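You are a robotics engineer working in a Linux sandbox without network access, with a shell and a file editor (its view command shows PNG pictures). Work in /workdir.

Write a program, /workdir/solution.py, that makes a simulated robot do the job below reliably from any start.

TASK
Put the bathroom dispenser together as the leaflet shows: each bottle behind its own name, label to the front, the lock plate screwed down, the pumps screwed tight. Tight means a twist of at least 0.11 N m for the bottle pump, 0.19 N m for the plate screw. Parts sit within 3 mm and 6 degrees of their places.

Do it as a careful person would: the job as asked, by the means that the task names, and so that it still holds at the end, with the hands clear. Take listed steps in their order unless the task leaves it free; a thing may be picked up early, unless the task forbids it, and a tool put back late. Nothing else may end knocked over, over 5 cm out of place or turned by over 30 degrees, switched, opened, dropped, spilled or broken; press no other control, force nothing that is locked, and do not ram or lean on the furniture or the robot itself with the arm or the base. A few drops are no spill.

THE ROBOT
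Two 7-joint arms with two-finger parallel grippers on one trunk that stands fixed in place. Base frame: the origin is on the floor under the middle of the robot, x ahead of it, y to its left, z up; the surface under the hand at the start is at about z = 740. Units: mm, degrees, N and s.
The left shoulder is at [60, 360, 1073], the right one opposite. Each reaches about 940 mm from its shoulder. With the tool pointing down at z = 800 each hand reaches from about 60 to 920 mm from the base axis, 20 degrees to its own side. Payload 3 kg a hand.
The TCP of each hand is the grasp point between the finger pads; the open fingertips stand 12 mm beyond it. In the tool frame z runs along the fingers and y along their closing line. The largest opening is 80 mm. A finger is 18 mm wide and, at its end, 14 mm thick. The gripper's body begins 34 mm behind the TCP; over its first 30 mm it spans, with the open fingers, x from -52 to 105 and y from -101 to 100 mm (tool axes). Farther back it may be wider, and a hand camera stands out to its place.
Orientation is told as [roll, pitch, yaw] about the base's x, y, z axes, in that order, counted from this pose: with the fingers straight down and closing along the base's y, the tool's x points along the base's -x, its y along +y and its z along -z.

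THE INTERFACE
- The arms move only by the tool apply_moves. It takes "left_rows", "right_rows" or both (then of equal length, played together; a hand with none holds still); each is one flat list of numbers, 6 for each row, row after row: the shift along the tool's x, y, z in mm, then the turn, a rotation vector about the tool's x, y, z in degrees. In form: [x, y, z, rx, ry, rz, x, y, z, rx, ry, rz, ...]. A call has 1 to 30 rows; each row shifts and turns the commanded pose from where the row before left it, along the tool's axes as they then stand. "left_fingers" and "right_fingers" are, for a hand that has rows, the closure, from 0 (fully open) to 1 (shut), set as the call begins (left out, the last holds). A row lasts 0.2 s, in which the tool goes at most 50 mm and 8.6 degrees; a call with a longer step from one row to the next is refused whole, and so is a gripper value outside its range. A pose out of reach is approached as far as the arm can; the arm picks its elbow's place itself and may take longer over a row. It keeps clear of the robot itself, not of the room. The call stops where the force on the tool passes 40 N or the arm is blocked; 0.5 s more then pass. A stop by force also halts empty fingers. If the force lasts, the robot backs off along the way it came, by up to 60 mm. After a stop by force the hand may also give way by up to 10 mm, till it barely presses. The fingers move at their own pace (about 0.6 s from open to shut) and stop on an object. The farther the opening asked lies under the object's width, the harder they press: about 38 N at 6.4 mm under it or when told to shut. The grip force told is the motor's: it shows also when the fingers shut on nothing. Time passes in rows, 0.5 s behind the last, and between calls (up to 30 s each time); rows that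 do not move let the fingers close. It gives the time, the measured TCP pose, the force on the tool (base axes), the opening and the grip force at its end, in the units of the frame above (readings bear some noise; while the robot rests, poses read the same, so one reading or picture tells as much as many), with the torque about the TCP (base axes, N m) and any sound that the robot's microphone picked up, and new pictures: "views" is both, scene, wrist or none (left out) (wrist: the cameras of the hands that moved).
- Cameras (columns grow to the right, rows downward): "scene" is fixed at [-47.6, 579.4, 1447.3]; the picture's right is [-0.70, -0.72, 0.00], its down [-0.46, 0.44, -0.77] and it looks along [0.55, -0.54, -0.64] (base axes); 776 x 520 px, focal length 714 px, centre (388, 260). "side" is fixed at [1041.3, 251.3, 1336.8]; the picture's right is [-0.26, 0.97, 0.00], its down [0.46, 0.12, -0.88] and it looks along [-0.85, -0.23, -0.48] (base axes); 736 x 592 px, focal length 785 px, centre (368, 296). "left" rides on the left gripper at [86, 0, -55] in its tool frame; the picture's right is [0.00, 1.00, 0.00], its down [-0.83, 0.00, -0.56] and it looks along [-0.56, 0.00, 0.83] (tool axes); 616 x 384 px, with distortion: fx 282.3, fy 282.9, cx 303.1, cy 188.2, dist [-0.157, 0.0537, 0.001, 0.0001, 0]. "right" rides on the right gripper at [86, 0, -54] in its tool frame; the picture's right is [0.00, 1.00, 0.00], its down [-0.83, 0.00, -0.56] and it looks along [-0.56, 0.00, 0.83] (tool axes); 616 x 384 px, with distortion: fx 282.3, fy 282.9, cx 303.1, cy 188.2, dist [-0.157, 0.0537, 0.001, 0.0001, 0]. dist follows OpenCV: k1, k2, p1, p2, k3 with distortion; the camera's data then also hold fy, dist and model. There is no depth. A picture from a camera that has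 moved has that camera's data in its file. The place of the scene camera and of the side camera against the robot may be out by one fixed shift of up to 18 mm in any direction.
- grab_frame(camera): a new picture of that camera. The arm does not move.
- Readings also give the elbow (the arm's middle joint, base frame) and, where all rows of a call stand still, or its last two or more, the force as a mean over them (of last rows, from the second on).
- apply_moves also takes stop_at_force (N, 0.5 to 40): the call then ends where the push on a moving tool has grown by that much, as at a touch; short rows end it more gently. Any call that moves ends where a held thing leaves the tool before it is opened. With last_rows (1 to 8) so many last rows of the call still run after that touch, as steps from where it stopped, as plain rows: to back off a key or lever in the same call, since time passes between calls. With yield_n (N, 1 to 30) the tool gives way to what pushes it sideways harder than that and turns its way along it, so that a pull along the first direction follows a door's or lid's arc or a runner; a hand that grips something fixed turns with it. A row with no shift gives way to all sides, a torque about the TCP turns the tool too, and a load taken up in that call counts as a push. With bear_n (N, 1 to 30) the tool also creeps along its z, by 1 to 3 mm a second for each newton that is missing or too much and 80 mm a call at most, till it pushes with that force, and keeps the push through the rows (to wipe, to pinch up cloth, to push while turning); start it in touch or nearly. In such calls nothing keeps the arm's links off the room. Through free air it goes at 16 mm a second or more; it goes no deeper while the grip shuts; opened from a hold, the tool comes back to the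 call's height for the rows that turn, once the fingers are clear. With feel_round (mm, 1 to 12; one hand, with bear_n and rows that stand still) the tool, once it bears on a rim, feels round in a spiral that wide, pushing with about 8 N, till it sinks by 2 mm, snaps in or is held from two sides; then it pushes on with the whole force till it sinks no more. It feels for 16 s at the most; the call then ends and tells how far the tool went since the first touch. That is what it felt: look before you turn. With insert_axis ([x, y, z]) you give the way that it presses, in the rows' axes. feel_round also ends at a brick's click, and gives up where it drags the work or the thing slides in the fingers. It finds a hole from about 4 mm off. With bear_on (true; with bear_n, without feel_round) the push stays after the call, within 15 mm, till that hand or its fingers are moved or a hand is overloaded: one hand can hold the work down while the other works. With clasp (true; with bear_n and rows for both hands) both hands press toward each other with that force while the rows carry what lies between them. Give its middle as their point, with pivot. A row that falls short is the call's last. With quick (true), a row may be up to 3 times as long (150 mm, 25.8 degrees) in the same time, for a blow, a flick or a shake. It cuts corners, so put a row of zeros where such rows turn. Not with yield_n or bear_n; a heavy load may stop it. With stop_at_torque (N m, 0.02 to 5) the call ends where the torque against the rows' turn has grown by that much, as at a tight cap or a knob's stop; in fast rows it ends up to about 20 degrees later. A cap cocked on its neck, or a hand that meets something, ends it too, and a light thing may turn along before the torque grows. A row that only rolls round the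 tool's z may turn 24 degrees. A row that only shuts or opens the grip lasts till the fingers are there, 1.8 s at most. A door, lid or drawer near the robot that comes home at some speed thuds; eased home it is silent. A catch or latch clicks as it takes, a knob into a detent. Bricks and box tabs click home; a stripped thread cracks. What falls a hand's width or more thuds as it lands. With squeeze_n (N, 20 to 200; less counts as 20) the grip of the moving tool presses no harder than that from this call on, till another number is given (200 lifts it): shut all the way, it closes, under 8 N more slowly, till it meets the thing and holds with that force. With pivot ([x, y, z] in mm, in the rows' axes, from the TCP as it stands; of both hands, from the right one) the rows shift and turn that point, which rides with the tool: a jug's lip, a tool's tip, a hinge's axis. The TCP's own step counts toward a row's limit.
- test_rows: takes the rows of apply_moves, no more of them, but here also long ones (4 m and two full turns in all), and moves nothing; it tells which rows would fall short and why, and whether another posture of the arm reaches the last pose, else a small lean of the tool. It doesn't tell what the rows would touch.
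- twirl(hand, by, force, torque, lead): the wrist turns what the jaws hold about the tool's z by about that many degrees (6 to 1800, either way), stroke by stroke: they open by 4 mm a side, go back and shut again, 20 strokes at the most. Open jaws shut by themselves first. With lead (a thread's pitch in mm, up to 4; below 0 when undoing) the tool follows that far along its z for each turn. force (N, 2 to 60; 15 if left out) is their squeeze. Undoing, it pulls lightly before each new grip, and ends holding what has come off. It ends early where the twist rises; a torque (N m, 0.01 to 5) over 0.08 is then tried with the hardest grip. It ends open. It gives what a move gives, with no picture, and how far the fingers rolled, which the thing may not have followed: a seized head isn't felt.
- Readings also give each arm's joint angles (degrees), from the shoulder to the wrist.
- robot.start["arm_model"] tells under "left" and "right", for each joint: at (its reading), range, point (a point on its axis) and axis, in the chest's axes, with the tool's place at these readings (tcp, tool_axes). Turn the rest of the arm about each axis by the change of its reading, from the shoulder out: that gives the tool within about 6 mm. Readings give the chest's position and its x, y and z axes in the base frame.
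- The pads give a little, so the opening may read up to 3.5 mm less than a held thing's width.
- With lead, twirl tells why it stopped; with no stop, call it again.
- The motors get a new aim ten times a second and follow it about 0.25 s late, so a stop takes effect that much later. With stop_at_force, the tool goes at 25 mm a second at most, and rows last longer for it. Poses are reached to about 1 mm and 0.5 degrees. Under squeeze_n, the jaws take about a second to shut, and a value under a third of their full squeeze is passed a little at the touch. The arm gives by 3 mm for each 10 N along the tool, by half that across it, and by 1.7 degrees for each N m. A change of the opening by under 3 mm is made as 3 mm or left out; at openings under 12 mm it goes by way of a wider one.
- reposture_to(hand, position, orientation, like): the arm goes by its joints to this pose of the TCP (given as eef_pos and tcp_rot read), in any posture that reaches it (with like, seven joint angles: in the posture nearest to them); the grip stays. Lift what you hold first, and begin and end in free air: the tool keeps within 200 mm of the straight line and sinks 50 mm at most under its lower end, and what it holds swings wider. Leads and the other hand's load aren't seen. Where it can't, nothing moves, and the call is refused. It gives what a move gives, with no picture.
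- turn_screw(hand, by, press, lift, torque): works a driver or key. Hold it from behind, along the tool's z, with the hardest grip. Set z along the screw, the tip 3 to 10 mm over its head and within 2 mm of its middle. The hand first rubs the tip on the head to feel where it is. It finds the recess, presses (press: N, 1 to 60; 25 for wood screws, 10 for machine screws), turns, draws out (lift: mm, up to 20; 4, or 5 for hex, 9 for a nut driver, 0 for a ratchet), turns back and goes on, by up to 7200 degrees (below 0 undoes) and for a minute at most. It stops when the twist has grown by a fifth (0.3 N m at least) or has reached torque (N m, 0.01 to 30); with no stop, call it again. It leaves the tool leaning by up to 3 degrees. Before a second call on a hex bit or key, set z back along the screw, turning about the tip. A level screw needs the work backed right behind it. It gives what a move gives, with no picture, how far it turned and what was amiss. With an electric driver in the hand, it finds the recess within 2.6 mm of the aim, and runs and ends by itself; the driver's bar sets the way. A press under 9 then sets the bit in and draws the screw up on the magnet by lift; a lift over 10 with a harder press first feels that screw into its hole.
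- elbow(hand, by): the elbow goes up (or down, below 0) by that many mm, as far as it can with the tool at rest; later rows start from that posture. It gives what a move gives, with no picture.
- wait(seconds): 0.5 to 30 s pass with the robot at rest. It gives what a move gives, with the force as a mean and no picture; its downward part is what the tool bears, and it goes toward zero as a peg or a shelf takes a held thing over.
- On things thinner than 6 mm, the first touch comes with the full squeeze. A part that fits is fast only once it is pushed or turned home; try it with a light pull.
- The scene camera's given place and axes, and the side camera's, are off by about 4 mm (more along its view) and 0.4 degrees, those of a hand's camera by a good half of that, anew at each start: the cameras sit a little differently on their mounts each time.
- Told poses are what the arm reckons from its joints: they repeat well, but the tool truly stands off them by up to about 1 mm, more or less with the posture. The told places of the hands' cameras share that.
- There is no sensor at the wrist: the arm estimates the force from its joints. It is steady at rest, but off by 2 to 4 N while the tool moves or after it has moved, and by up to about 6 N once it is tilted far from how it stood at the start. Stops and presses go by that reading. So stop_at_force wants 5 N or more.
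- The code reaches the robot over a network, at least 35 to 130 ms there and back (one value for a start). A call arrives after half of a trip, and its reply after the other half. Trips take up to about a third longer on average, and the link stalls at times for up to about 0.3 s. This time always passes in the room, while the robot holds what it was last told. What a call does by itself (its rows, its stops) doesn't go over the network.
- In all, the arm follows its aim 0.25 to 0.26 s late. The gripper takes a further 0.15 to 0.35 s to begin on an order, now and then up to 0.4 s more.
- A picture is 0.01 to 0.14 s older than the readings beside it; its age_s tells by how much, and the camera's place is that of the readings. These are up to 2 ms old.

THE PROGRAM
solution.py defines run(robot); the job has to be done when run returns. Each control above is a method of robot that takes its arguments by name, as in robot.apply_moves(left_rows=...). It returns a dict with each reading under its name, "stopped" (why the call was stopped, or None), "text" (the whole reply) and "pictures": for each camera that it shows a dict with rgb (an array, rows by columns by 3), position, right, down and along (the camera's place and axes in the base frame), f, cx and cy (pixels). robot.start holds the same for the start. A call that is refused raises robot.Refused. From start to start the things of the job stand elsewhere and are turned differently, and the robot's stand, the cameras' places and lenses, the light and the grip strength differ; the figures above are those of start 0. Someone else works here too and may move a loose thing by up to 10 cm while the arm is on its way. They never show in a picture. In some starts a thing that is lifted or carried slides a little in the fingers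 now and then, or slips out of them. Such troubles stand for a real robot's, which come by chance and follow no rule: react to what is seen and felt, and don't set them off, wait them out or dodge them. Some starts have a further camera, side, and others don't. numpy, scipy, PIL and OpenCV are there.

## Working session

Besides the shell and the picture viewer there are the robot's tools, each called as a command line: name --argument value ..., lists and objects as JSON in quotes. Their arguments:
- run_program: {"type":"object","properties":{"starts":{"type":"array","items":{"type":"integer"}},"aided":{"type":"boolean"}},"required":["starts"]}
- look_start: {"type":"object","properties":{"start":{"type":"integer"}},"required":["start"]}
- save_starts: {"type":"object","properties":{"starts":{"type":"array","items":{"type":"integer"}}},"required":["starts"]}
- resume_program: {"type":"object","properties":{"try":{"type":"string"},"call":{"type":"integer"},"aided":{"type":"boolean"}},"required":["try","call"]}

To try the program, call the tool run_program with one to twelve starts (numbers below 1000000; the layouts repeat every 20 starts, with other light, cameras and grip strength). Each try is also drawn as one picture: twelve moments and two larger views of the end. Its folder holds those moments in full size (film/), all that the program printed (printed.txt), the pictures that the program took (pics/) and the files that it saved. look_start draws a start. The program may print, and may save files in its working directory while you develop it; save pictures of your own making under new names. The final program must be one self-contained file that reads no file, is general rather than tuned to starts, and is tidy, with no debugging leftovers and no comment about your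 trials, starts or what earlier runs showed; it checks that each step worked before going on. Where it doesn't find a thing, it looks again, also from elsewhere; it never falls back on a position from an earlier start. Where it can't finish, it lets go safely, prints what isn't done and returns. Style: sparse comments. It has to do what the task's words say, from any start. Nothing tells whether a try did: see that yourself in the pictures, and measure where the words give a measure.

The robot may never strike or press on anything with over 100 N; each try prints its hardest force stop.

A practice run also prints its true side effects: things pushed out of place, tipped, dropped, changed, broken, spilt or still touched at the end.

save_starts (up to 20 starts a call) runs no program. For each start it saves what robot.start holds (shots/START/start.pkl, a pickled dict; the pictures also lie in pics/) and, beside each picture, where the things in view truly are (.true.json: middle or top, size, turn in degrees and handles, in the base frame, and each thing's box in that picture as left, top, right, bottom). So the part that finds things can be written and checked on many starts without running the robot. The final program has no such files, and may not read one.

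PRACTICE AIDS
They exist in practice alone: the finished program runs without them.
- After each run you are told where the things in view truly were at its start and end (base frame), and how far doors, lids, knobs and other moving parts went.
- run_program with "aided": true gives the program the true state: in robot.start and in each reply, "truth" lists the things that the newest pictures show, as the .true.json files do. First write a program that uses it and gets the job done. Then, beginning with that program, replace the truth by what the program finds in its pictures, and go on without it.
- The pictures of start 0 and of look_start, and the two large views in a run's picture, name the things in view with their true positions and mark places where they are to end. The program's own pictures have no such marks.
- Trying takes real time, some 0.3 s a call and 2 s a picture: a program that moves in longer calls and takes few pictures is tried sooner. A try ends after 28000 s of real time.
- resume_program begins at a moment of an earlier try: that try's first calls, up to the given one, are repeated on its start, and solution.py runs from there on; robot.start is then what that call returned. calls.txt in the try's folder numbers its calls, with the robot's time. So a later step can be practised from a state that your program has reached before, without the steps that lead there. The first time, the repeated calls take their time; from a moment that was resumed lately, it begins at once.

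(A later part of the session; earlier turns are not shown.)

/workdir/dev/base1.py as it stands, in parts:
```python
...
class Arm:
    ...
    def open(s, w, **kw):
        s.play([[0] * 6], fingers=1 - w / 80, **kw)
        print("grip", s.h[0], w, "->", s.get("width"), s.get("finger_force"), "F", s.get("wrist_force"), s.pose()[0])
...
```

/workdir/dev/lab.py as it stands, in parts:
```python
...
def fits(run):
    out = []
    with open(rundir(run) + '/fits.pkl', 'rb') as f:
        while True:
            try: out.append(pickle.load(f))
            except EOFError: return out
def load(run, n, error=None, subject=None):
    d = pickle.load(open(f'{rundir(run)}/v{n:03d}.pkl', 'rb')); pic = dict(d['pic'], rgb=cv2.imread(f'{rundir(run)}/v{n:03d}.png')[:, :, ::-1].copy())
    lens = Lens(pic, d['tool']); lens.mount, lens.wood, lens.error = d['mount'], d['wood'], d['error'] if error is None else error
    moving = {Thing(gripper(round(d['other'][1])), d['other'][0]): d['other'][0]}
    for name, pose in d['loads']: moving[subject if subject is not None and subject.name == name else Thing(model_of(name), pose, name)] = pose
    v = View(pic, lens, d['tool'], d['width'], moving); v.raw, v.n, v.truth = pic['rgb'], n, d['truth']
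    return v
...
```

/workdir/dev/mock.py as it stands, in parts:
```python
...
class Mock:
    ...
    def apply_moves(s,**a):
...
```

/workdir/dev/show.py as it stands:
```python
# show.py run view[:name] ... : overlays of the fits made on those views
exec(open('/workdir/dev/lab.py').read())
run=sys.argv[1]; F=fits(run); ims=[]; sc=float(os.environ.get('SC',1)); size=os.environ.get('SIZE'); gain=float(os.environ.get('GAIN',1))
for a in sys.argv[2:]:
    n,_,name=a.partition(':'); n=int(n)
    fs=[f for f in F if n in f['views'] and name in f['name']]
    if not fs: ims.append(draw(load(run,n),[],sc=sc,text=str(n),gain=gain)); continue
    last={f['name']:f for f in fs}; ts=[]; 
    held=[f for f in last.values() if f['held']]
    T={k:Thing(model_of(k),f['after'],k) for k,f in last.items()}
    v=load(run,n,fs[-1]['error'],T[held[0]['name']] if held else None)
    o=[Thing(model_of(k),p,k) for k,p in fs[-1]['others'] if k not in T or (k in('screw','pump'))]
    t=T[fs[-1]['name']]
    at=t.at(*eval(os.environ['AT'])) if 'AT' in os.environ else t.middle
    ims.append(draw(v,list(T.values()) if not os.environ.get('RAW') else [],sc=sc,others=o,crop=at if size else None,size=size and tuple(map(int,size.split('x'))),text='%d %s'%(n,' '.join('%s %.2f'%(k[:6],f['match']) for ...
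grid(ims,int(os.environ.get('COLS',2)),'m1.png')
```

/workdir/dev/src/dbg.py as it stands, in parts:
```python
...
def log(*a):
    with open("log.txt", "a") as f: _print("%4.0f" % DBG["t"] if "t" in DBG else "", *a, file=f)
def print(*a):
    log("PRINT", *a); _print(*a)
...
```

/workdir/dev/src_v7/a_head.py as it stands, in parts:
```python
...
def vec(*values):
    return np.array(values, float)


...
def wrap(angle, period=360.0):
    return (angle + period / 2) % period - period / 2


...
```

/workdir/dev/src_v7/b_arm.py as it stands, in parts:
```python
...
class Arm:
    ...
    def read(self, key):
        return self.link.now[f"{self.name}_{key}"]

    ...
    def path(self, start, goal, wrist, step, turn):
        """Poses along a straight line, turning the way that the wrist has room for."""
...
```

View /workdir/viz/m1.png

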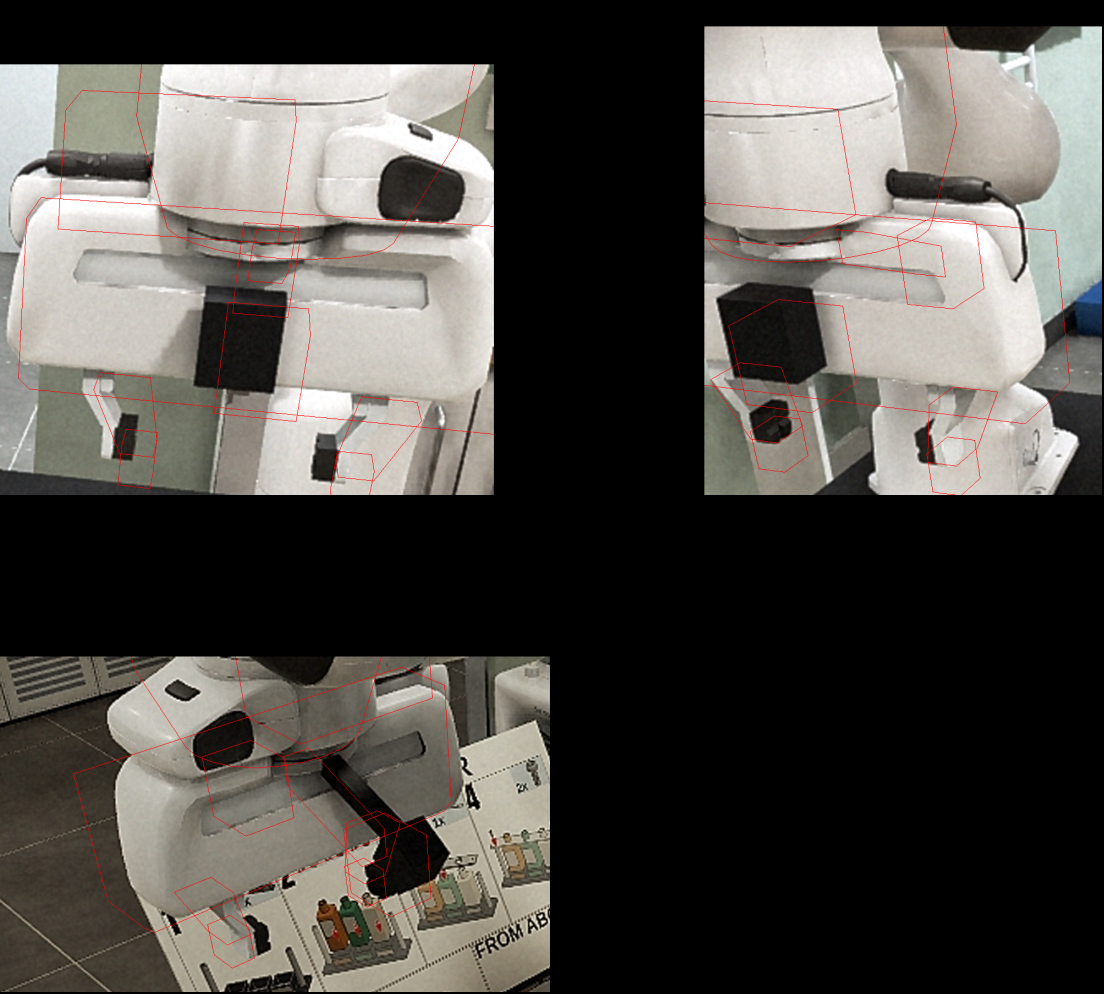

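```bash
cd /workdir; cp -r dev/src dev/src_v8; grep -n -E "PRINT|meet the robot|refused" runs/044_start44/log.txt | cut -c1-200 | head -20; python3 - <<'E'
import pickle
s=pickle.load(open('/workdir/shots/0/start.pkl','rb')); print(s['arm_model']['left']['range'], s['arm_model']['left']['point'])
E
```

```text
147: 205 PRINT Could not seat the shampoo bottle: the shampoo bottle does not stand in its pocket.
170: 242 PRINT Could not seat the shampoo bottle: the shampoo bottle is not where it was.
363: 650    >> left hand out of reach, approached as far as the arm can: row 16 (row 16: the arm would meet the robot's body; short by 19.0 mm an
364: 650 PRINT Could not put in the left screw: the left arm was stopped: out of reach.
505: 992 PRINT Could not tighten the right screw: the screwdriver's bit is not where it was.
801:1618 PRINT Could not put a pump on the shampoo bottle: the shampoo bottle is not where it was.
802:1625 PRINT Could not take stock: reposture_to was refused: it found no way there; nothing moved.
803:1632 PRINT Could not take stock: reposture_to was refused: it found no way there; nothing moved.
804:1639 PRINT Could not take stock: reposture_to was refused: it found no way there; nothing moved.
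805:1646 PRINT Could not take stock: reposture_to was refused: it found no way there; nothing moved.
806:1654 PRINT Could not take stock: reposture_to was refused: it found no way there; nothing moved.
807:1661 PRINT Could not take stock: reposture_to was refused: it found no way there; nothing moved.
808:1668 PRINT Could not take stock: reposture_to was refused: it found no way there; nothing moved.
809:1675 PRINT Could not take stock: reposture_to was refused: it found no way there; nothing moved.
810:1675 PRINT Not done: put a pump on the shampoo bottle 3
[[-164.0, 164.0], [-99.0, 99.0], [-164.0, 164.0], [6.0, 174.0], [-164.0, 164.0], [-33.0, 179.0], [-209.0, 119.0]] [[60.0, 360.0, 0.0], [60.0, 360.0, 0.0], [-52.8, 368.8, 295.1], [22.6, 352.7, 324.4], [395.9, 283.9, 223.4], [395.9, 283.9, 223.4], [482.7, 268.8, 116.5]]
```

```bash
cd /workdir; sed -n '128,172p;352,366p;790,801p' runs/044_start44/log.txt | cut -c1-185
```

```text
 182   sink -> False r [303.3 300.8 854.3] [-0.1, -0.1, 90.2] F [1.6, 1.7, 0.6] Tz 0.12 w 65.9
 184   close_on -> None r [303.3 300.7 854. ] [0.0, -0.1, 89.8] F [1.8, 2.3, 0.1] Tz 0.11 w 50.0
 185 # hover   call 90
 185   low way [303.1 300.9 909.3] [404.9  86.8 912.3] [462.8  71.3 912.3]
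 190  view 32 right [462.6  71.2 912.9] [-0.1, -0.1, 89.8] q [ -8  34  58 116 -38  51 -18] elb [ 280 -319 1311]
 190   fit shampoo bo m0.60 v32 [463.   70.4 806.8] yaw -0.1 tilt 1.1 d [ 0.2 -1.1 -1.9] 1.2 HELD | err   0.2   1.7  12.8 tyaw 0 tilt 0
 190   fit holder     m0.97 v32 [463.    1.5 750.1] yaw -0.2 tilt 0.0 d [0.2 0.  0. ] 0.2  | err   0.0   1.5   2.1 tyaw 0 tilt 0
 191   settle -> None r [462.6  70.4 904.9] [-0.2, -1.2, 89.8] F [-0.3, 0.8, 0.1] Tz 0.06 w 49.0
 192  view 33 right [462.8  70.  904.9] [-0.2, -1.2, 89.8] q [ -8  34  58 117 -38  49 -18] elb [ 282 -320 1309]
 192   fit shampoo bo m0.62 v33 [463.5  70.9 797.9] yaw -0.1 tilt 0.2 d [ 0.1 -0.4 -1. ] 0.3 HELD | err   0.6   1.1  11.9 tyaw 0 tilt 1
 192   fit holder     m0.92 v33 [463.1   1.5 750.1] yaw -0.2 tilt 0.0 d [0. 0. 0.] 0.0  | err   0.1   1.5   2.1 tyaw 0 tilt 0
 195   settle -> None r [462.8  70.  904.7] [-0.2, -1.2, 89.8] F [0.7, 1.3, 0.5] Tz 0.03 w 49.0
 198    >> stopped in row 7 (right hand): the force on the tool changed by as much as was asked; the commanded pose now lies on the row's lin
 198   sink -> True r [462.8  71.3 880.7] [-0.3, -1.5, 89.8] F [1.1, 1.3, 0.8] Tz 0.03 w 49.0
 198   lower -> 11.5 r [462.8  71.3 880.7] [-0.3, -1.5, 89.8] F [1.1, 1.3, 0.8] Tz 0.03 w 49.0
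 198 # withdraw  call 99
 205  view 34 right [412.5  55.6 959.5] [0.0, -14.1, 29.8] q [ -9   8  59 136 -23  29  38] elb [ 155 -304 1381]
 205   fit shampoo bo m0.39 v34 [464.   71.4 773.7] yaw -1.9 tilt 0.1 d [ 0.4 -1.3  0. ] 1.8  | err   1.0   1.4  11.7 tyaw 0 tilt 0
 205   fit shampoo bo m0.43 v34 [465.1  69.8 773.7] yaw 4.6 tilt 0.1 d [ 1.5 -2.9  0. ] 4.7  | err   2.1  -0.3  11.7 tyaw 0 tilt 0
 205 PRINT Could not seat the shampoo bottle: the shampoo bottle does not stand in its pocket.
 218 # find holder call 116
 221  view 35 right [390.7  -1.5 943.5] [0.3, -14.0, 0.1] q [ 45  -2   3 145 -21  29  66] elb [ 108 -305 1391]
 221   fit holder     m0.86 v35 [462.7   1.4 750.1] yaw 0.0 tilt 0.0 d [-0.4 -0.2  0. ] 0.2  | err  -0.3   1.4   2.1 tyaw 0 tilt 0
 221 ===== seat the shampoo bottle call 119
 221 # seat_bottle shampoo bottle call 119
 221 # find holder call 119
 224  view 36 right [390.8  -1.9 943.8] [-0.1, -13.9, 0.2] q [ 45  -2   3 144 -21  30  66] elb [ 108 -305 1391]
 224   fit holder     m0.85 v36 [462.8   1.2 750.1] yaw -0.0 tilt 0.0 d [ 0.1 -0.1  0. ] 0.0  | err  -0.2   1.2   2.1 tyaw 0 tilt 0
 224 # find shower gel bottle call 121
 232  view 37 left [473.  272.  943.6] [0.1, 18.1, -60.0] q [  0  -3  16 141 -14  56 -34] elb [ 121  337 1393]
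 232   fit shower gel m0.94 v37 [455.2 307.4 750.1] yaw -21.9 tilt 0.0 d [ 0.5 -0.3  0. ] 0.1  | err   0.2  -0.6   0.1 tyaw -22 tilt 0
 232 # find shampoo bottle call 124
 236  view 38 left [460.8  31.6 967.1] [0.0, 18.1, -90.1] q [ 16  10  29 121 -20  64 -35] elb [ 172  288 1371]
 236   fit shampoo bo m0.46 v38 [462.3  71.3 773.7] yaw -5.1 tilt 0.1 d [-0.9 -1.1  0. ] 5.2  | err  -0.8   1.3  11.7 tyaw 0 tilt 0
 236 # read_label shampoo bottle call 126
 236 # fetch shampoo bottle  call 126
 236   plan shampoo bottle ('0.00', 'left', 'yaw -95') 0.3s
 236 # pick shampoo bottle  call 126
 240  view 39 left [461.9  71.  941.4] [0.1, -0.1, -94.9] q [  8   2  28 137  -2  41 -58] elb [ 139  310 1386]
 240   fit shampoo bo m0.47 v39 [461.8  70.3 773.7] yaw -2.6 tilt 0.1 d [-0.5 -1.   0. ] 2.5  | err  -1.3   0.2  11.7 tyaw 0 tilt 0
 242  view 40 left [461.2  70.3 931.9] [0.1, -0.1, -92.9] q [  8   4  27 138  -2  39 -55] elb [ 146  309 1384]
 242   fit shampoo bo m0.44 v40 [461.1  70.  773.7] yaw -7.9 tilt 0.1 d [-0.7 -0.3  0. ] 5.3  | err  -2.0  -0.0  11.7 tyaw 0 tilt 0
 242 PRINT Could not seat the shampoo bottle: the shampoo bottle is not where it was.
 252 # find holder call 141
 256  view 41 left [493.3  16.8 980.8] [-0.2, 0.0, -150.0] q [   9    8   30  124   -5   50 -108] elb [ 168  301 1376]
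 632 proud 0.9674682240269021
 632 # withdraw  call 289
 635 ===== put in the left screw call 292
 635 # start_screw  call 292
 635   plan screw ('0.75', 'right', 'yaw -149 z4 lean-0 open20') 0.0s
 635 # find screw call 292
 645  view 73 left [289.2 188.9 932. ] [0.3, 17.8, -29.9] q [-85  44 116 160 -37  69  37] elb [ 149  549 1324]
 645   area screw      m0.97 v73 [256.3 202.4 755.3] yaw -144 tilt 78 | err  -0.3   0.0   0.7 tyaw 177 tilt 78
 645 # fetch screw  call 296
 645   plan screw ('2.84', 'left', 'yaw -144 z4 lean-0 open20') 0.2s
 645 # pick screw  call 296
 650    >> left hand out of reach, approached as far as the arm can: row 16 (row 16: the arm would meet the robot's body; short by 19.0 mm an
 650 PRINT Could not put in the left screw: the left arm was stopped: out of reach.
 666 # find holder call 309
 673  view 74 left [403.2  -3.5 933.1] [-0.1, -14.0, 0.2] q [-24   5  71 142 -31  30  72] elb [ 142  311 1385]
1602   fit pump       m0.76 v157 [459.3  72.6 905.5] yaw -179.0 tilt 0.0 d [ 0.1 -0.3 -0. ] 0.0  | err  -0.2  -0.3   0.0 tyaw -179 tilt 0
1604  view 158 left [459.2  72.8 959. ] [0.0, 0.2, -179.0] q [ -53   31   91  135  -40   54 -114] elb [ 224  441 1344]
1604   fit pump       m0.84 v158 [459.4  73.  905.5] yaw -179.0 tilt 0.0 d [ 0.1  0.4 -0. ] 0.0  | err  -0.1   0.1   0.0 tyaw -179 tilt 0
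1605   settle -> None l [459.2  72.8 959.1] [0.0, 0.2, -179.0] F [-1.2, -0.1, 1.4] Tz -0.01 w 50.4
1608   sink -> False l [459.2  72.9 906.1] [0.0, 0.2, -179.0] F [-0.5, -0.9, 0.5] Tz 0.06 w 50.4
1610   close_on -> None l [459.3  73.2 906.1] [0.1, -0.2, -179.1] F [-1.8, 0.2, 0.2] Tz 0.1 w 32.4
1611 # hover   call 763
1618  view 159 left [ 459.5   73.7 1059.2] [-0.2, -0.1, 1.7] q [-93  14 131 130 -12  59  46] elb [ 121  385 1393]
1618   fit pump       m0.49 v159 [ 459.8   73.7 1058.4] yaw 1.7 tilt 0.3 d [ 0.5 -0.  -0.2] 0.1 HELD | err   0.4  -0.6   0.9 tyaw 2 tilt 1
1618   fit pump       m0.54 v159 [ 461.9   73.7 1056.4] yaw 1.7 tilt 1.2 d [ 2.5  0.  -2.3] 1.3 HELD | err   1.5  -0.6  -1.0 tyaw 2 tilt 1
1618   fit shampoo bo m0.16 v159 [458.5  75.2 762.1] yaw 3.0 tilt 0.0 d [-0.8  2.7  0. ] 1.5  | err  -0.5   0.2   0.1 tyaw 1 tilt 0
1618 PRINT Could not put a pump on the shampoo bottle: the shampoo bottle is not where it was.
```

```bash
cd /workdir; n=$(grep -n "call 304" runs/044_start37/log.txt | head -1 | cut -d: -f1); sed -n "$n,$((n+75))p" runs/044_start37/log.txt | cut -c1-175
```

```text
 744 ===== put in the left screw call 304
 744 # start_screw  call 304
 744   plan screw ('0.00', 'left', 'yaw -84 z4 lean-0 open20') 0.0s
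 744 # find screw call 304
 753  view 88 left [471.9 189.2 929.2] [0.1, 0.0, -30.0] q [ 48  -4 -26 147  -3  37  -5] elb [ 121  346 1394]
 753   area screw      m0.96 v88 [488.1 185.3 754.6] yaw 101 tilt 78 | err  -0.4  -0.4  -0.1 tyaw -44 tilt 78
 753 # fetch screw  call 308
 753   plan screw ('1.58', 'left', 'yaw -79 z4 lean-0 open20') 0.1s
 753 # pick screw  call 308
 758  view 89 left [487.5 187.4 931. ] [-0.1, 12.1, -79.2] q [ 48   1 -24 139 -12  48 -46] elb [ 140  320 1387]
 758   area screw      m0.98 v89 [488.1 185.3 754.6] yaw 101 tilt 78 | err  -0.4  -0.4  -0.1 tyaw -44 tilt 78
 760  view 90 left [488.5 187.1 783. ] [0.2, 11.8, -79.0] q [ 48  24 -22 139  -2  26 -50] elb [ 217  234 1330]
 760   area screw      m0.74 v90 [488.1 184.8 754.6] yaw 101 tilt 78 | err  -0.4  -0.9  -0.1 tyaw -44 tilt 78
 764   settle -> None l [487.5 185.9 783.2] [0.2, 11.8, -79.0] F [0.8, -0.3, 0.6] Tz 0.15 w 19.9
 765    >> stopped in row 4 (left hand): the force on the tool passed its limit at 40 N (the readings are from after the stop); the commanded
 765   sink -> True l [487.6 186.7 764. ] [-0.1, 12.2, -79.1] F [-0.3, -2.4, 1.9] Tz 0.15 w 19.9
 767   close_on -> None l [487.6 186.7 764. ] [-0.1, 12.2, -79.1] F [-0.2, -2.4, 1.8] Tz 0.16 w 7.9
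 768 # hover   call 320
 776  view 91 left [663.3 129.8 978.8] [100.0, 90.0, -169.5] q [ 22  35 -23 108 101  98  40] elb [ 298  297 1288]
 776   fit screw      m0.69 v91 [663.4 122.5 974.9] yaw -89.5 tilt 0.0 d [-0.   1.5 -0. ] 0.0 HELD | err   0.4   1.5  -2.1 tyaw 167 tilt 2
 776   fit screw      m0.85 v91 [663.4 120.8 972.1] yaw -89.5 tilt 3.9 d [ 0.  -0.2 -2.8] 3.9 HELD | err   0.4  -0.8  -4.8 tyaw 167 tilt 2
 776   fit lock plate m0.95 v91 [662.    2.  871.4] yaw 1.0 tilt 0.0 d [-2.6  2.1  0. ] 0.4  | err  -0.0   1.0  -1.1 tyaw 1 tilt 0
 781   settle -> None l [660.1 131.9 904.1] [-1.5, 86.1, 89.6] F [-4.5, 0.4, 5.1] Tz 0.62 w 7.9
 782  view 92 left [660.1 132.  904.1] [-1.4, 86.2, 89.7] q [ 23  42 -23 107 102  96  35] elb [ 320  286 1256]
 782   fit screw      m0.70 v92 [660.3 123.4 896.9] yaw -88.9 tilt 0.1 d [ 0. -0. -0.] 0.0 HELD | err   0.3  -0.6  -5.1 tyaw 167 tilt 6
 782   fit screw      m0.84 v92 [660.3 122.7 896. ] yaw -88.9 tilt 3.1 d [ 0.  -0.8 -0.9] 3.2 HELD | err   0.3  -0.9  -6.0 tyaw 167 tilt 6
 782   fit lock plate m0.92 v92 [662.    2.  871.4] yaw 1.1 tilt 0.0 d [ 0. -0.  0.] 0.1  | err  -0.0   1.0  -1.1 tyaw 1 tilt 0
 783   settle -> None l [659.7 134.  905.3] [-10.5, 89.0, 80.6] F [-4.7, 1.7, 6.6] Tz 0.87 w 7.9
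 787    >> stopped in row 10 (left hand): the force on the tool changed by as much as was asked; the commanded pose now lies on the row's lin
 787   sink -> True l [650.3 133.5 895.8] [15.4, 89.2, 106.6] F [-4.0, 1.1, 7.2] Tz 0.8 w 7.9
 787   lower -> -4.2 l [650.3 133.5 895.8] [15.4, 89.2, 106.6] F [-4.0, 1.1, 7.2] Tz 0.8 w 7.9
 789   settle -> None l [659.3 133.5 900.3] [13.8, 89.2, 104.9] F [-4.0, 1.4, 4.9] Tz 0.68 w 7.9
 789  view 93 left [659.3 133.6 900.3] [13.3, 89.2, 104.4] q [ 20  44 -21 106 102  98  34] elb [ 327  292 1249]
 789   fit screw      m0.74 v93 [659.5 126.6 896.8] yaw -88.9 tilt 0.2 d [-0.   2.8 -0.1] 0.0 HELD | err   0.4   1.6  -1.2 tyaw 167 tilt 3
 789   fit screw hole m0.50 v93 [660.6 123.2 876.4] yaw 0.0 tilt 0.0 d [ 1.  -0.8  0. ] 0.0  | err   1.6  -1.8 -14.1 tyaw 167 tilt 3
 790   settle -> None l [660.4 130.1 900.5] [-22.4, 89.2, 68.7] F [-4.0, 1.8, 4.7] Tz 0.69 w 7.9
 791  view 94 left [660.4 130.  900.7] [-22.4, 89.2, 68.7] q [ 21  44 -21 106 103  98  34] elb [ 327  291 1248]
 791   fit screw      m0.71 v94 [660.5 123.4 897.2] yaw -88.9 tilt 0.3 d [-0.1  0.4 -0. ] 0.0 HELD | err  -0.4   2.4  -0.8 tyaw 167 tilt 3
 791   fit screw      m0.84 v94 [660.6 122.2 895.9] yaw -88.9 tilt 1.1 d [-0.  -0.8 -1.3] 1.0 HELD | err  -0.4   1.3  -2.1 tyaw 167 tilt 3
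 791   fit screw hole m0.60 v94 [659.9 123.6 876.4] yaw 0.0 tilt 0.0 d [-0.7  0.4  0. ] 0.0  | err  -1.1   2.6 -14.1 tyaw 167 tilt 3
 794   settle -> None l [659.5 131.6 901.6] [168.4, 89.5, -100.5] F [-3.2, 1.6, 4.4] Tz 0.56 w 7.9
 797    >> stopped in row 11 (left hand): the force on the tool changed by as much as was asked; the commanded pose now lies on the row's lin
 797   sink -> True l [660.1 131.4 890.3] [-179.5, 89.5, -88.5] F [-4.0, 2.2, 5.4] Tz 0.74 w 7.9
 797   lower -> 0.3 l [660.1 131.4 890.3] [-179.5, 89.5, -88.5] F [-4.0, 2.2, 5.4] Tz 0.74 w 7.9
 797 # withdraw  call 340
 800 ===== put in the left screw call 343
 800 # start_screw  call 343
 800   plan screw ('0.02', 'left', 'yaw -89') 0.1s
 800 # find screw call 343
 805  view 95 left [696.1 142.8 999.8] [0.1, 17.8, 30.1] q [ 41  39 -37  78  33  86  31] elb [ 281  231 1276]
 805   fit screw      m0.53 v95 [661.8 124.5 885.7] yaw -89.0 tilt 0.2 d [ 1.5  1.  -0. ] 0.0  | err  -4.2   0.5  -3.3 tyaw -84 tilt 78
 805 # fetch screw  call 345
 805   plan screw ('0.17', 'left', 'yaw -89') 0.4s
 805 # pick screw  call 345
 810  view 96 left [661.9 124.4 929.7] [0.3, -0.2, -89.0] q [ 42  28 -22 104  13  50 -76] elb [ 241  242 1318]
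 810   fit screw      m0.38 v96 [661.3 124.2 885.7] yaw -89.0 tilt 0.2 d [-0.4 -0.4 -0. ] 0.0  | err  -4.7   0.1  -3.3 tyaw -84 tilt 78
 810   fit screw      m0.46 v96 [663.2 127.4 885.7] yaw -89.0 tilt 0.2 d [ 1.4  2.9 -0. ] 0.0  | err  -2.8   3.4  -3.3 tyaw -84 tilt 78
 812  view 97 left [663.  127.5 909.8] [0.1, -0.1, -89.0] q [ 41  29 -22 105  14  48 -77] elb [ 248  239 1311]
 812   fit screw      m0.55 v97 [664.  126.6 885.7] yaw -89.0 tilt 0.2 d [ 0.8 -0.8 -0. ] 0.0  | err  -2.0   2.6  -3.3 tyaw -84 tilt 78
 812   settle -> None l [663.8 126.8 909.9] [0.1, -0.1, -89.0] F [0.7, 1.2, 0.4] Tz 0.19 w 19.9
 814   sink -> False l [664.1 126.8 894.8] [0.1, -0.1, -89.0] F [1.7, 1.5, 1.3] Tz 0.2 w 19.9
 815   close_on -> None l [663.8 126.9 894.8] [-0.1, -0.1, -89.0] F [1.8, 0.3, 0.7] Tz 0.04 w 7.8
 817 # hover   call 353
 819  view 98 left [660.3 123.9 942.8] [-0.1, -0.1, -89.0] q [ 42  26 -24 104  13  52 -76] elb [ 236  243 1322]
 819   fit screw      m0.32 v98 [660.3 125.3 933.6] yaw -89.0 tilt 0.1 d [ 0.   1.6 -0. ] 0.0 HELD | err  -0.7   4.3  -3.4 tyaw -87 tilt 78
 819   fit screw      m0.38 v98 [660.3 125.6 933.8] yaw -89.0 tilt 3.0 d [0.  1.8 0.1] 3.1 HELD | err  -0.7   5.0  -3.2 tyaw -87 tilt 78
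 819   fit screw      m0.41 v98 [660.3 125.5 933.8] yaw -89.0 tilt 3.1 d [0.  1.8 0.1] 3.2 HELD | err  -0.7   5.0  -3.2 tyaw -87 tilt 78
 819 PRINT Could not put in the left screw: the screw is not where it was.
 826 # find_load call 362
 827  view 99 left [660.1 123.9 972.7] [-0.1, -0.1, -89.0] q [ 43  24 -24 103  12  56 -75] elb [ 228  250 1331]
 827   fit screw      m0.36 v99 [660.1 125.  963.5] yaw -89.0 tilt 0.1 d [ 0.   1.2 -0. ] 0.0 HELD | err   0.1   3.9  -3.5 tyaw -87 tilt 77
 827   fit screw      m0.42 v99 [660.2 123.7 962.7] yaw -89.0 tilt 0.6 d [ 0.1 -0.  -0.9] 0.7 HELD | err   0.2   2.8  -4.3 tyaw -87 tilt 77
 827   fit screw      m0.67 v99 [660.3 117.6 963.8] yaw -89.0 tilt 0.1 d [ 0.2 -6.1  0.2] 0.0 HELD | err   0.3  -3.4  -3.2 tyaw -87 tilt 77
 827   fit screw      m0.71 v99 [660.3 122.  967. ] yaw -89.0 tilt 2.4 d [ 0.2 -1.8  3.4] 2.5 HELD | err   0.3   1.3  -0.0 tyaw -87 tilt 77
 827 # find holder call 363
 835  view 100 right [586.5 -47.7 964.6] [-0.2, -14.0, 30.1] q [ 22  13   9 123  -4  30   4] elb [ 194 -292 1363]
```

```bash
cd /workdir; sed -n '336,345p' runs/044_start37/calls.txt | cut -c1-200; cat > solution.py <<'E'
import cv2, numpy as np
def show(r, tag):
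    for q in r.get("truth") or []:
        if "screw" in q["name"] and "driver" not in q["name"] or "lock plate" in q["name"]:
            print(tag, q["name"], q["centre"], q["tilt"], q["yaw"], q.get("size"))
    print(tag, r["left_eef_pos"], r["left_width"], r["left_wrist_force"])
    cv2.imwrite(tag + ".png", r["pictures"]["left"]["rgb"][::-1, ::-1, ::-1])
def run(robot):
    show(robot.apply_moves(left_rows=[0]*6, views="wrist"), "a")
    show(robot.apply_moves(left_rows=[0]*6, left_fingers=0.75, views="wrist"), "b")
    show(robot.apply_moves(left_rows=[0,0,-7,0,0,0]*3, views="wrist"), "c")
E
```

```text
336 791.2 s apply_moves
337 792.1 s apply_moves
338 793.0 s apply_moves
339 793.9 s apply_moves
340 796.8 s apply_moves
341 798.0 s apply_moves
342 799.3 s apply_moves
343 800.5 s apply_moves
344 804.0 s apply_moves
345 804.8 s apply_moves
```

resume_program --try "044_start37" --call 340 --aided true

```text
start 37: the program ran to its end; ended at 800 s after 3 calls; force stops 1, the hardest at 40 N; side effects: none; picture: runs/045_start37/film.png
truly, at the start (base frame, mm): shampoo dispenser bottle middle [503.0, 300.0, 817.0], turned -90.0 degrees; shower gel dispenser bottle middle [661.0, 290.0, 817.0], turned 111.0 degrees; lotion dispenser bottle middle [568.0, 205.0, 817.0], turned -90.0 degrees; lock plate middle [558.0, 0.0, 764.0], turned -90.0 degrees; bottle pump middle [501.0, -205.0, 823.0], turned -90.0 degrees; bottle pump middle [541.0, -295.0, 823.0], turned -90.0 degrees; bottle pump middle [631.0, -225.0, 823.0], turned -90.0 degrees; plate screw middle [491.0, 178.0, 754.0], turned -86.0 degrees; plate screw middle [478.0, 85.0, 762.0], turned -90.0 degrees; cross screwdriver middle [478.0, -60.0, 765.0], turned -90.0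 degrees; dispenser holder middle [663.0, 0.0, 811.0], turned -90.0 degrees; dispenser job board middle [578.0, 0.0, 800.0], turned -90.0 degrees; dispenser leaflet middle [838.0, -4.0, 873.0], turned -91.0 degrees
truly, at the end (base frame, mm): shampoo dispenser bottle middle [663.0, 70.0, 829.0], turned -90.0 degrees; shower gel dispenser bottle middle [664.0, 0.0, 829.0], turned -90.0 degrees; lotion dispenser bottle middle [664.0, -70.0, 829.0], turned -90.0 degrees; lock plate middle [662.0, 1.0, 875.0], turned -89.0 degrees; bottle pump middle [501.0, -205.0, 823.0], turned -90.0 degrees; bottle pump middle [541.0, -295.0, 823.0], turned -90.0 degrees; bottle pump middle [631.0, -225.0, 823.0], turned -90.0 degrees; plate screw middle [655.0, 104.0, 881.0], turned 81.0 degrees; plate screw middle [664.0, -122.0, 873.0], turned 173.0 degrees; dispenser holder middle [664.0, 0.0, 811.0], turned -90.0 degrees; dispenser job board middle [578.0, 0.0, 800.0], turned -90.0 degrees; dispenser leaflet middle [838.0, -4.0, 873.0], turned -91.0 degrees; cross screwdriver middle [478.0, -60.0, 765.0], turned -90.0 degrees; soap drawer job board middle [718.0, 0.0, 618.0], turned -90.0 degrees; yellow thread cone middle [628.0, 210.0, 514.0], turned -90.0 degrees
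a lock plate [662.0, 1.0, 875.0] 0 -89.0 [268.0, 44.0, 5.0]
a plate screw [660.0, 123.0, 881.0] 2 77.0 [9.0, 9.0, 16.0]
a [660.0, 131.4, 890.3] 7.9 [-4.1, 2.3, 5.0]
b lock plate [662.0, 1.0, 875.0] 0 -89.0 [268.0, 44.0, 5.0]
b plate screw [655.0, 105.0, 881.0] 77 70.0 [9.0, 9.0, 16.0]
b [660.0, 131.4, 890.3] 19.9 [-4.0, 2.3, 4.9]
c lock plate [662.0, 1.0, 875.0] 0 -89.0 [268.0, 44.0, 5.0]
c plate screw [655.0, 104.0, 881.0] 78 81.0 [9.0, 9.0, 16.0]
c [659.8, 152.1, 890.4] 19.9 [-2.8, 2.4, 6.5]
```

```bash
cd /workdir; awk '/===== lay the lock/{f=1} /call 304/{f=0} f' runs/044_start37/log.txt | grep -v " view " | cut -c1-165 | tail -52
```

```text
 521    >> stopped in row 7 (right hand): the force on the tool changed by as much as was asked; the commanded pose now lies on the row's lin
 521   sink -> True r [663.5   0.1 884.4] [0.1, 0.0, 90.4] F [2.0, 0.4, 2.8] Tz 0.17 w 43.2
 521   lower -> 1.5 r [663.5   0.1 884.4] [0.1, 0.0, 90.4] F [2.0, 0.4, 2.8] Tz 0.17 w 43.2
 521 # withdraw  call 264
 529   fit lock plate m0.89 v81 [663.8   0.3 871.4] yaw 0.4 tilt 0.0 d [0.8 0.5 0. ] 0.4  | err   0.8   0.3  -1.1 tyaw 0 tilt 0
 529 ===== put in the right screw call 269
 529 # start_screw  call 269
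 529   plan screw ('2.65', 'left', 'yaw -0') 0.1s
 529   plan screw ('0.00', 'left', 'yaw -84 z4 lean-0 open20') 0.0s
 529 # find screw call 269
 541   fit screw      m1.00 v82 [478.4  85.5 769.4] yaw -0.0 tilt 0.0 d [ 0.  -0.2  0. ] 0.0  | err   0.4   0.5  -0.6 tyaw 0 tilt 0
 541 # fetch screw  call 273
 541   plan screw ('3.12', 'right', 'yaw -0') 0.5s
 544 # pick screw  call 274
 552   fit screw      m0.92 v83 [477.8  84.8 769.4] yaw -0.0 tilt 0.0 d [-0.6 -0.6  0. ] 0.0  | err  -0.2  -0.2  -0.6 tyaw 0 tilt 0
 554   fit screw      m0.77 v84 [479.9  84.7 769.4] yaw -0.0 tilt 0.0 d [ 2.  -0.1  0. ] 0.0  | err   1.9  -0.3  -0.6 tyaw 0 tilt 0
 555   settle -> None r [479.8  84.6 793.1] [0.0, 0.0, -0.1] F [-0.6, 1.3, 1.4] Tz 0.16 w 19.9
 556   sink -> False r [479.5  85.3 778.2] [0.0, 0.0, -0.1] F [0.8, 1.8, 1.5] Tz -0.06 w 19.9
 558   close_on -> None r [479.5  85.2 778.4] [0.0, 0.0, -0.1] F [0.8, 1.8, 1.5] Tz -0.07 w 8.1
 559 # hover   call 283
 563   fit screw      m0.83 v85 [ 662.5 -121.   933.7] yaw 0.6 tilt 0.3 d [-2.2 -0.  -0.1] 0.0 HELD | err  -0.4   0.0  -1.3 tyaw 3 tilt 0
 563   fit lock plate m0.91 v85 [664.2  -0.1 871.4] yaw 0.4 tilt 0.0 d [ 0.4 -0.4  0. ] 0.1  | err   1.2  -0.1  -1.1 tyaw 0 tilt 0
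 566   settle -> None r [ 666.8 -122.3  906.4] [0.1, -0.2, 0.6] F [0.8, 1.5, 1.7] Tz 0.11 w 8.1
 566   fit screw      m0.71 v86 [ 664.8 -122.3  897.6] yaw 0.6 tilt 0.2 d [-0.2  0.   0. ] 0.0 HELD | err  -1.2  -0.3  -0.4 tyaw 3 tilt 0
 566   fit screw      m0.74 v86 [ 664.7 -122.3  897.9] yaw 0.6 tilt 1.7 d [-0.3  0.   0.3] 1.9 HELD | err  -1.6  -0.3  -0.1 tyaw 3 tilt 0
 566   fit lock plate m0.87 v86 [664.2  -0.1 871.4] yaw 0.6 tilt 0.0 d [-0. -0.  0.] 0.1  | err   1.2  -0.1  -1.1 tyaw 0 tilt 0
 568   settle -> None r [ 667.7 -122.1  906. ] [0.1, 0.3, 0.6] F [1.0, 0.0, 1.1] Tz -0.04 w 8.1
 568   fit screw      m0.71 v87 [ 665.6 -122.   897. ] yaw 0.6 tilt 0.2 d [-0.  0.  0.] 0.0 HELD | err  -0.4   0.1  -1.0 tyaw 3 tilt 0
 568   fit screw hole m1.00 v87 [ 665.7 -122.   876.4] yaw 0.0 tilt 0.0 d [0.3 0.1 0. ] 0.0  | err  -0.3  -0.0 -14.1 tyaw 3 tilt 0
 569   settle -> None r [ 667.7 -122.   905.9] [0.1, 0.2, 0.6] F [0.8, 0.4, 1.9] Tz -0.05 w 8.1
 572    >> stopped in row 7 (right hand): the force on the tool changed by as much as was asked; the commanded pose now lies on the row's lin
 572   sink -> True r [ 668.6 -121.7  901.3] [0.1, 0.3, 0.6] F [1.4, -0.4, 0.9] Tz 0.16 w 8.1
 572   lower -> 7.1 r [ 668.6 -121.7  901.3] [0.1, 0.3, 0.6] F [1.4, -0.4, 0.9] Tz 0.16 w 8.1
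 577    >> the right tool went since the first touch: [-3.1, -0.4, -8.5]
 577    >> stopped in row 2 (right hand): it sank and bears again, or is held from two sides; the commanded pose is now the measured one
 579    >> stopped in row 4 (right hand): the force on the tool changed by as much as was asked; the commanded pose now lies on the row's lin
 579   sink -> True r [ 665.8 -122.1  892.9] [-0.3, 0.0, 0.6] F [0.4, 0.9, 2.7] Tz 0.13 w 7.8
 579   lower -> -1.3 r [ 665.8 -122.1  892.9] [-0.3, 0.0, 0.6] F [0.4, 0.9, 2.7] Tz 0.13 w 7.8
 580 pressed r [ 665.8 -122.1  892.9] [-0.3, 0.0, 0.6] F [-0.1, 0.3, 5.0] Tz 0.15 w 7.8
 630    >> fingers rolled: 760.0
 630    >> strokes: 6
 630 twirled r [ 663.  -122.   890.9] [-0.4, 0.3, -40.5] F [0.9, 0.1, 0.2] Tz 0.03 w 14.8
 679    >> fingers rolled: 760.0
 679    >> strokes: 5
 679 twirled r [ 663.6 -122.6  890. ] [-0.8, 0.0, -81.5] F [0.4, 1.1, 1.3] Tz 0.09 w 14.8
 736    >> fingers rolled: 760.0
 736    >> strokes: 6
 736 twirled r [ 664.  -122.9  889.9] [0.5, 0.9, 57.2] F [1.4, 1.3, 1.1] Tz 0.03 w 14.7
 740    >> stopped in row 6 (right hand): the force on the tool changed by as much as was asked; the commanded pose now lies on the row's lin
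 740   sink -> True r [ 665.3 -121.9  893.5] [0.5, 0.9, 57.2] F [0.6, 1.2, 1.0] Tz 0.03 w 0.0
 740 proud 1.1436369896596261
 740 # withdraw  call 301
```

```bash
cd /workdir; cat > dev/t37.py <<'E'
# plate against holder (truth) over time, per run
exec(open('/workdir/dev/lab.py').read())
import re
for d in sorted(glob.glob('/workdir/runs/04[0-9]*')+glob.glob('/workdir/runs/03[5-9]*')):
    if not os.path.exists(d+'/fits.pkl') or not os.path.exists(d+'/log.txt'): continue
    steps=[(float(l[:4]),l.split('=====')[1].split(' call')[0].strip()) for l in open(d+'/log.txt') if '=====' in l and l[:4].strip().isdigit()]
    out={}
    for f in fits(os.path.basename(d)):
        T={q['name']:q for q in f['truth']}
        if 'lock plate' in T and 'dispenser holder' in T and abs(T['lock plate']['centre'][2]-875)<1.5:
            s=[n for t,n in steps if t<=f['t']]
            if s and ('screw' in s[-1] or 'lay' in s[-1]) and 'driver' not in s[-1]:
                p,h=T['lock plate'],T['dispenser holder']
                out.setdefault(s[-1],'%+.0f,%+.0f,%+.0f°(h%.0f,%.0f)'%(*(vec(*p['centre'])-h['centre'])[:2],wrap(p['yaw']-h['yaw'],180),h['centre'][0]%100,h['centre'][1]))
    if out: print(os.path.basename(d),' '.join(v for v in out.values()))
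E
python3 dev/t37.py
```

```text
035_start42 +0,-2,-1°(h63,-100) -1,-1,+0°(h62,-100) +0,+1,+0°(h61,-100) +0,+1,+0°(h61,-100)
036_start46 +0,+1,+0°(h63,50) +0,+1,+0°(h63,50) +0,+0,-2°(h63,50) +2,+0,+0°(h64,52)
038_start49 +0,-1,+0°(h13,-100) +0,-1,+0°(h13,-100) +1,+0,+0°(h16,-101)
040_start49 +1,+0,+0°(h16,-101)
041_start49 +1,-1,+0°(h19,-100) +0,+1,+0°(h19,-100) +1,+1,+0°(h19,-100)
042_start47 +0,+0,+0°(h13,-100) +0,+0,+0°(h13,-100) -2,-1,+0°(h14,-100) -1,+0,+0°(h13,-99) -1,+0,+0°(h13,-99)
042_start48 +0,+0,+0°(h63,-50) +0,+0,+0°(h63,-50) -1,-1,+0°(h64,-52) +0,+0,-1°(h63,-52) +0,+0,-1°(h63,-52)
042_start51 +1,+0,+0°(h63,-100) +0,+1,+0°(h64,-101) +1,+1,+0°(h66,-99) +1,+1,+0°(h66,-99)
043_start50 +0,+0,+0°(h13,-50) -1,-1,+0°(h13,-50) +0,-1,+0°(h10,-49) +0,-1,+0°(h10,-49)
044_start35 +1,+0,+0°(h63,0) +1,+1,+0°(h63,0) +0,+1,+0°(h61,1) +0,+1,+0°(h61,1)
044_start37 +0,+0,+0°(h63,0) -2,+1,+1°(h64,0)
044_start44 +1,+0,+0°(h63,0) +1,+0,+0°(h63,0) +1,+0,+0°(h61,3) +1,+0,+0°(h61,3)
044_start58 +0,+0,+0°(h13,-150) +0,+0,+0°(h13,-151) +1,+0,+0°(h13,-151) +1,+0,+0°(h13,-151)
044_start60 +0,+0,+1°(h13,50) -1,+1,+0°(h14,50) +0,+1,+1°(h14,51) +0,+1,+1°(h14,51)
```

```bash
cd /workdir; SC=5 SIZE=400x400 COLS=3 python3 dev/show.py 044_start37 83:screw 84:screw 85:screw 87:screw 94:screw 93:screw; cp viz/m1.png viz/m2.png; RAW=1 SC=5 SIZE=400x400 COLS=3 python3 dev/show.py 044_start37 83:screw 84:screw 85:screw 87:screw 94:screw 93:screw; python3 -c "
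import cv2,numpy as np
a,b=cv2.imread('viz/m2.png'),cv2.imread('viz/m1.png'); cv2.imwrite('viz/m1.png',cv2.resize(np.vstack([a[:402],b[:402],a[402:],b[402:]]),None,fx=.75,fy=.75,interpolation=cv2.INTER_AREA))"
```

```text
(no output)
```

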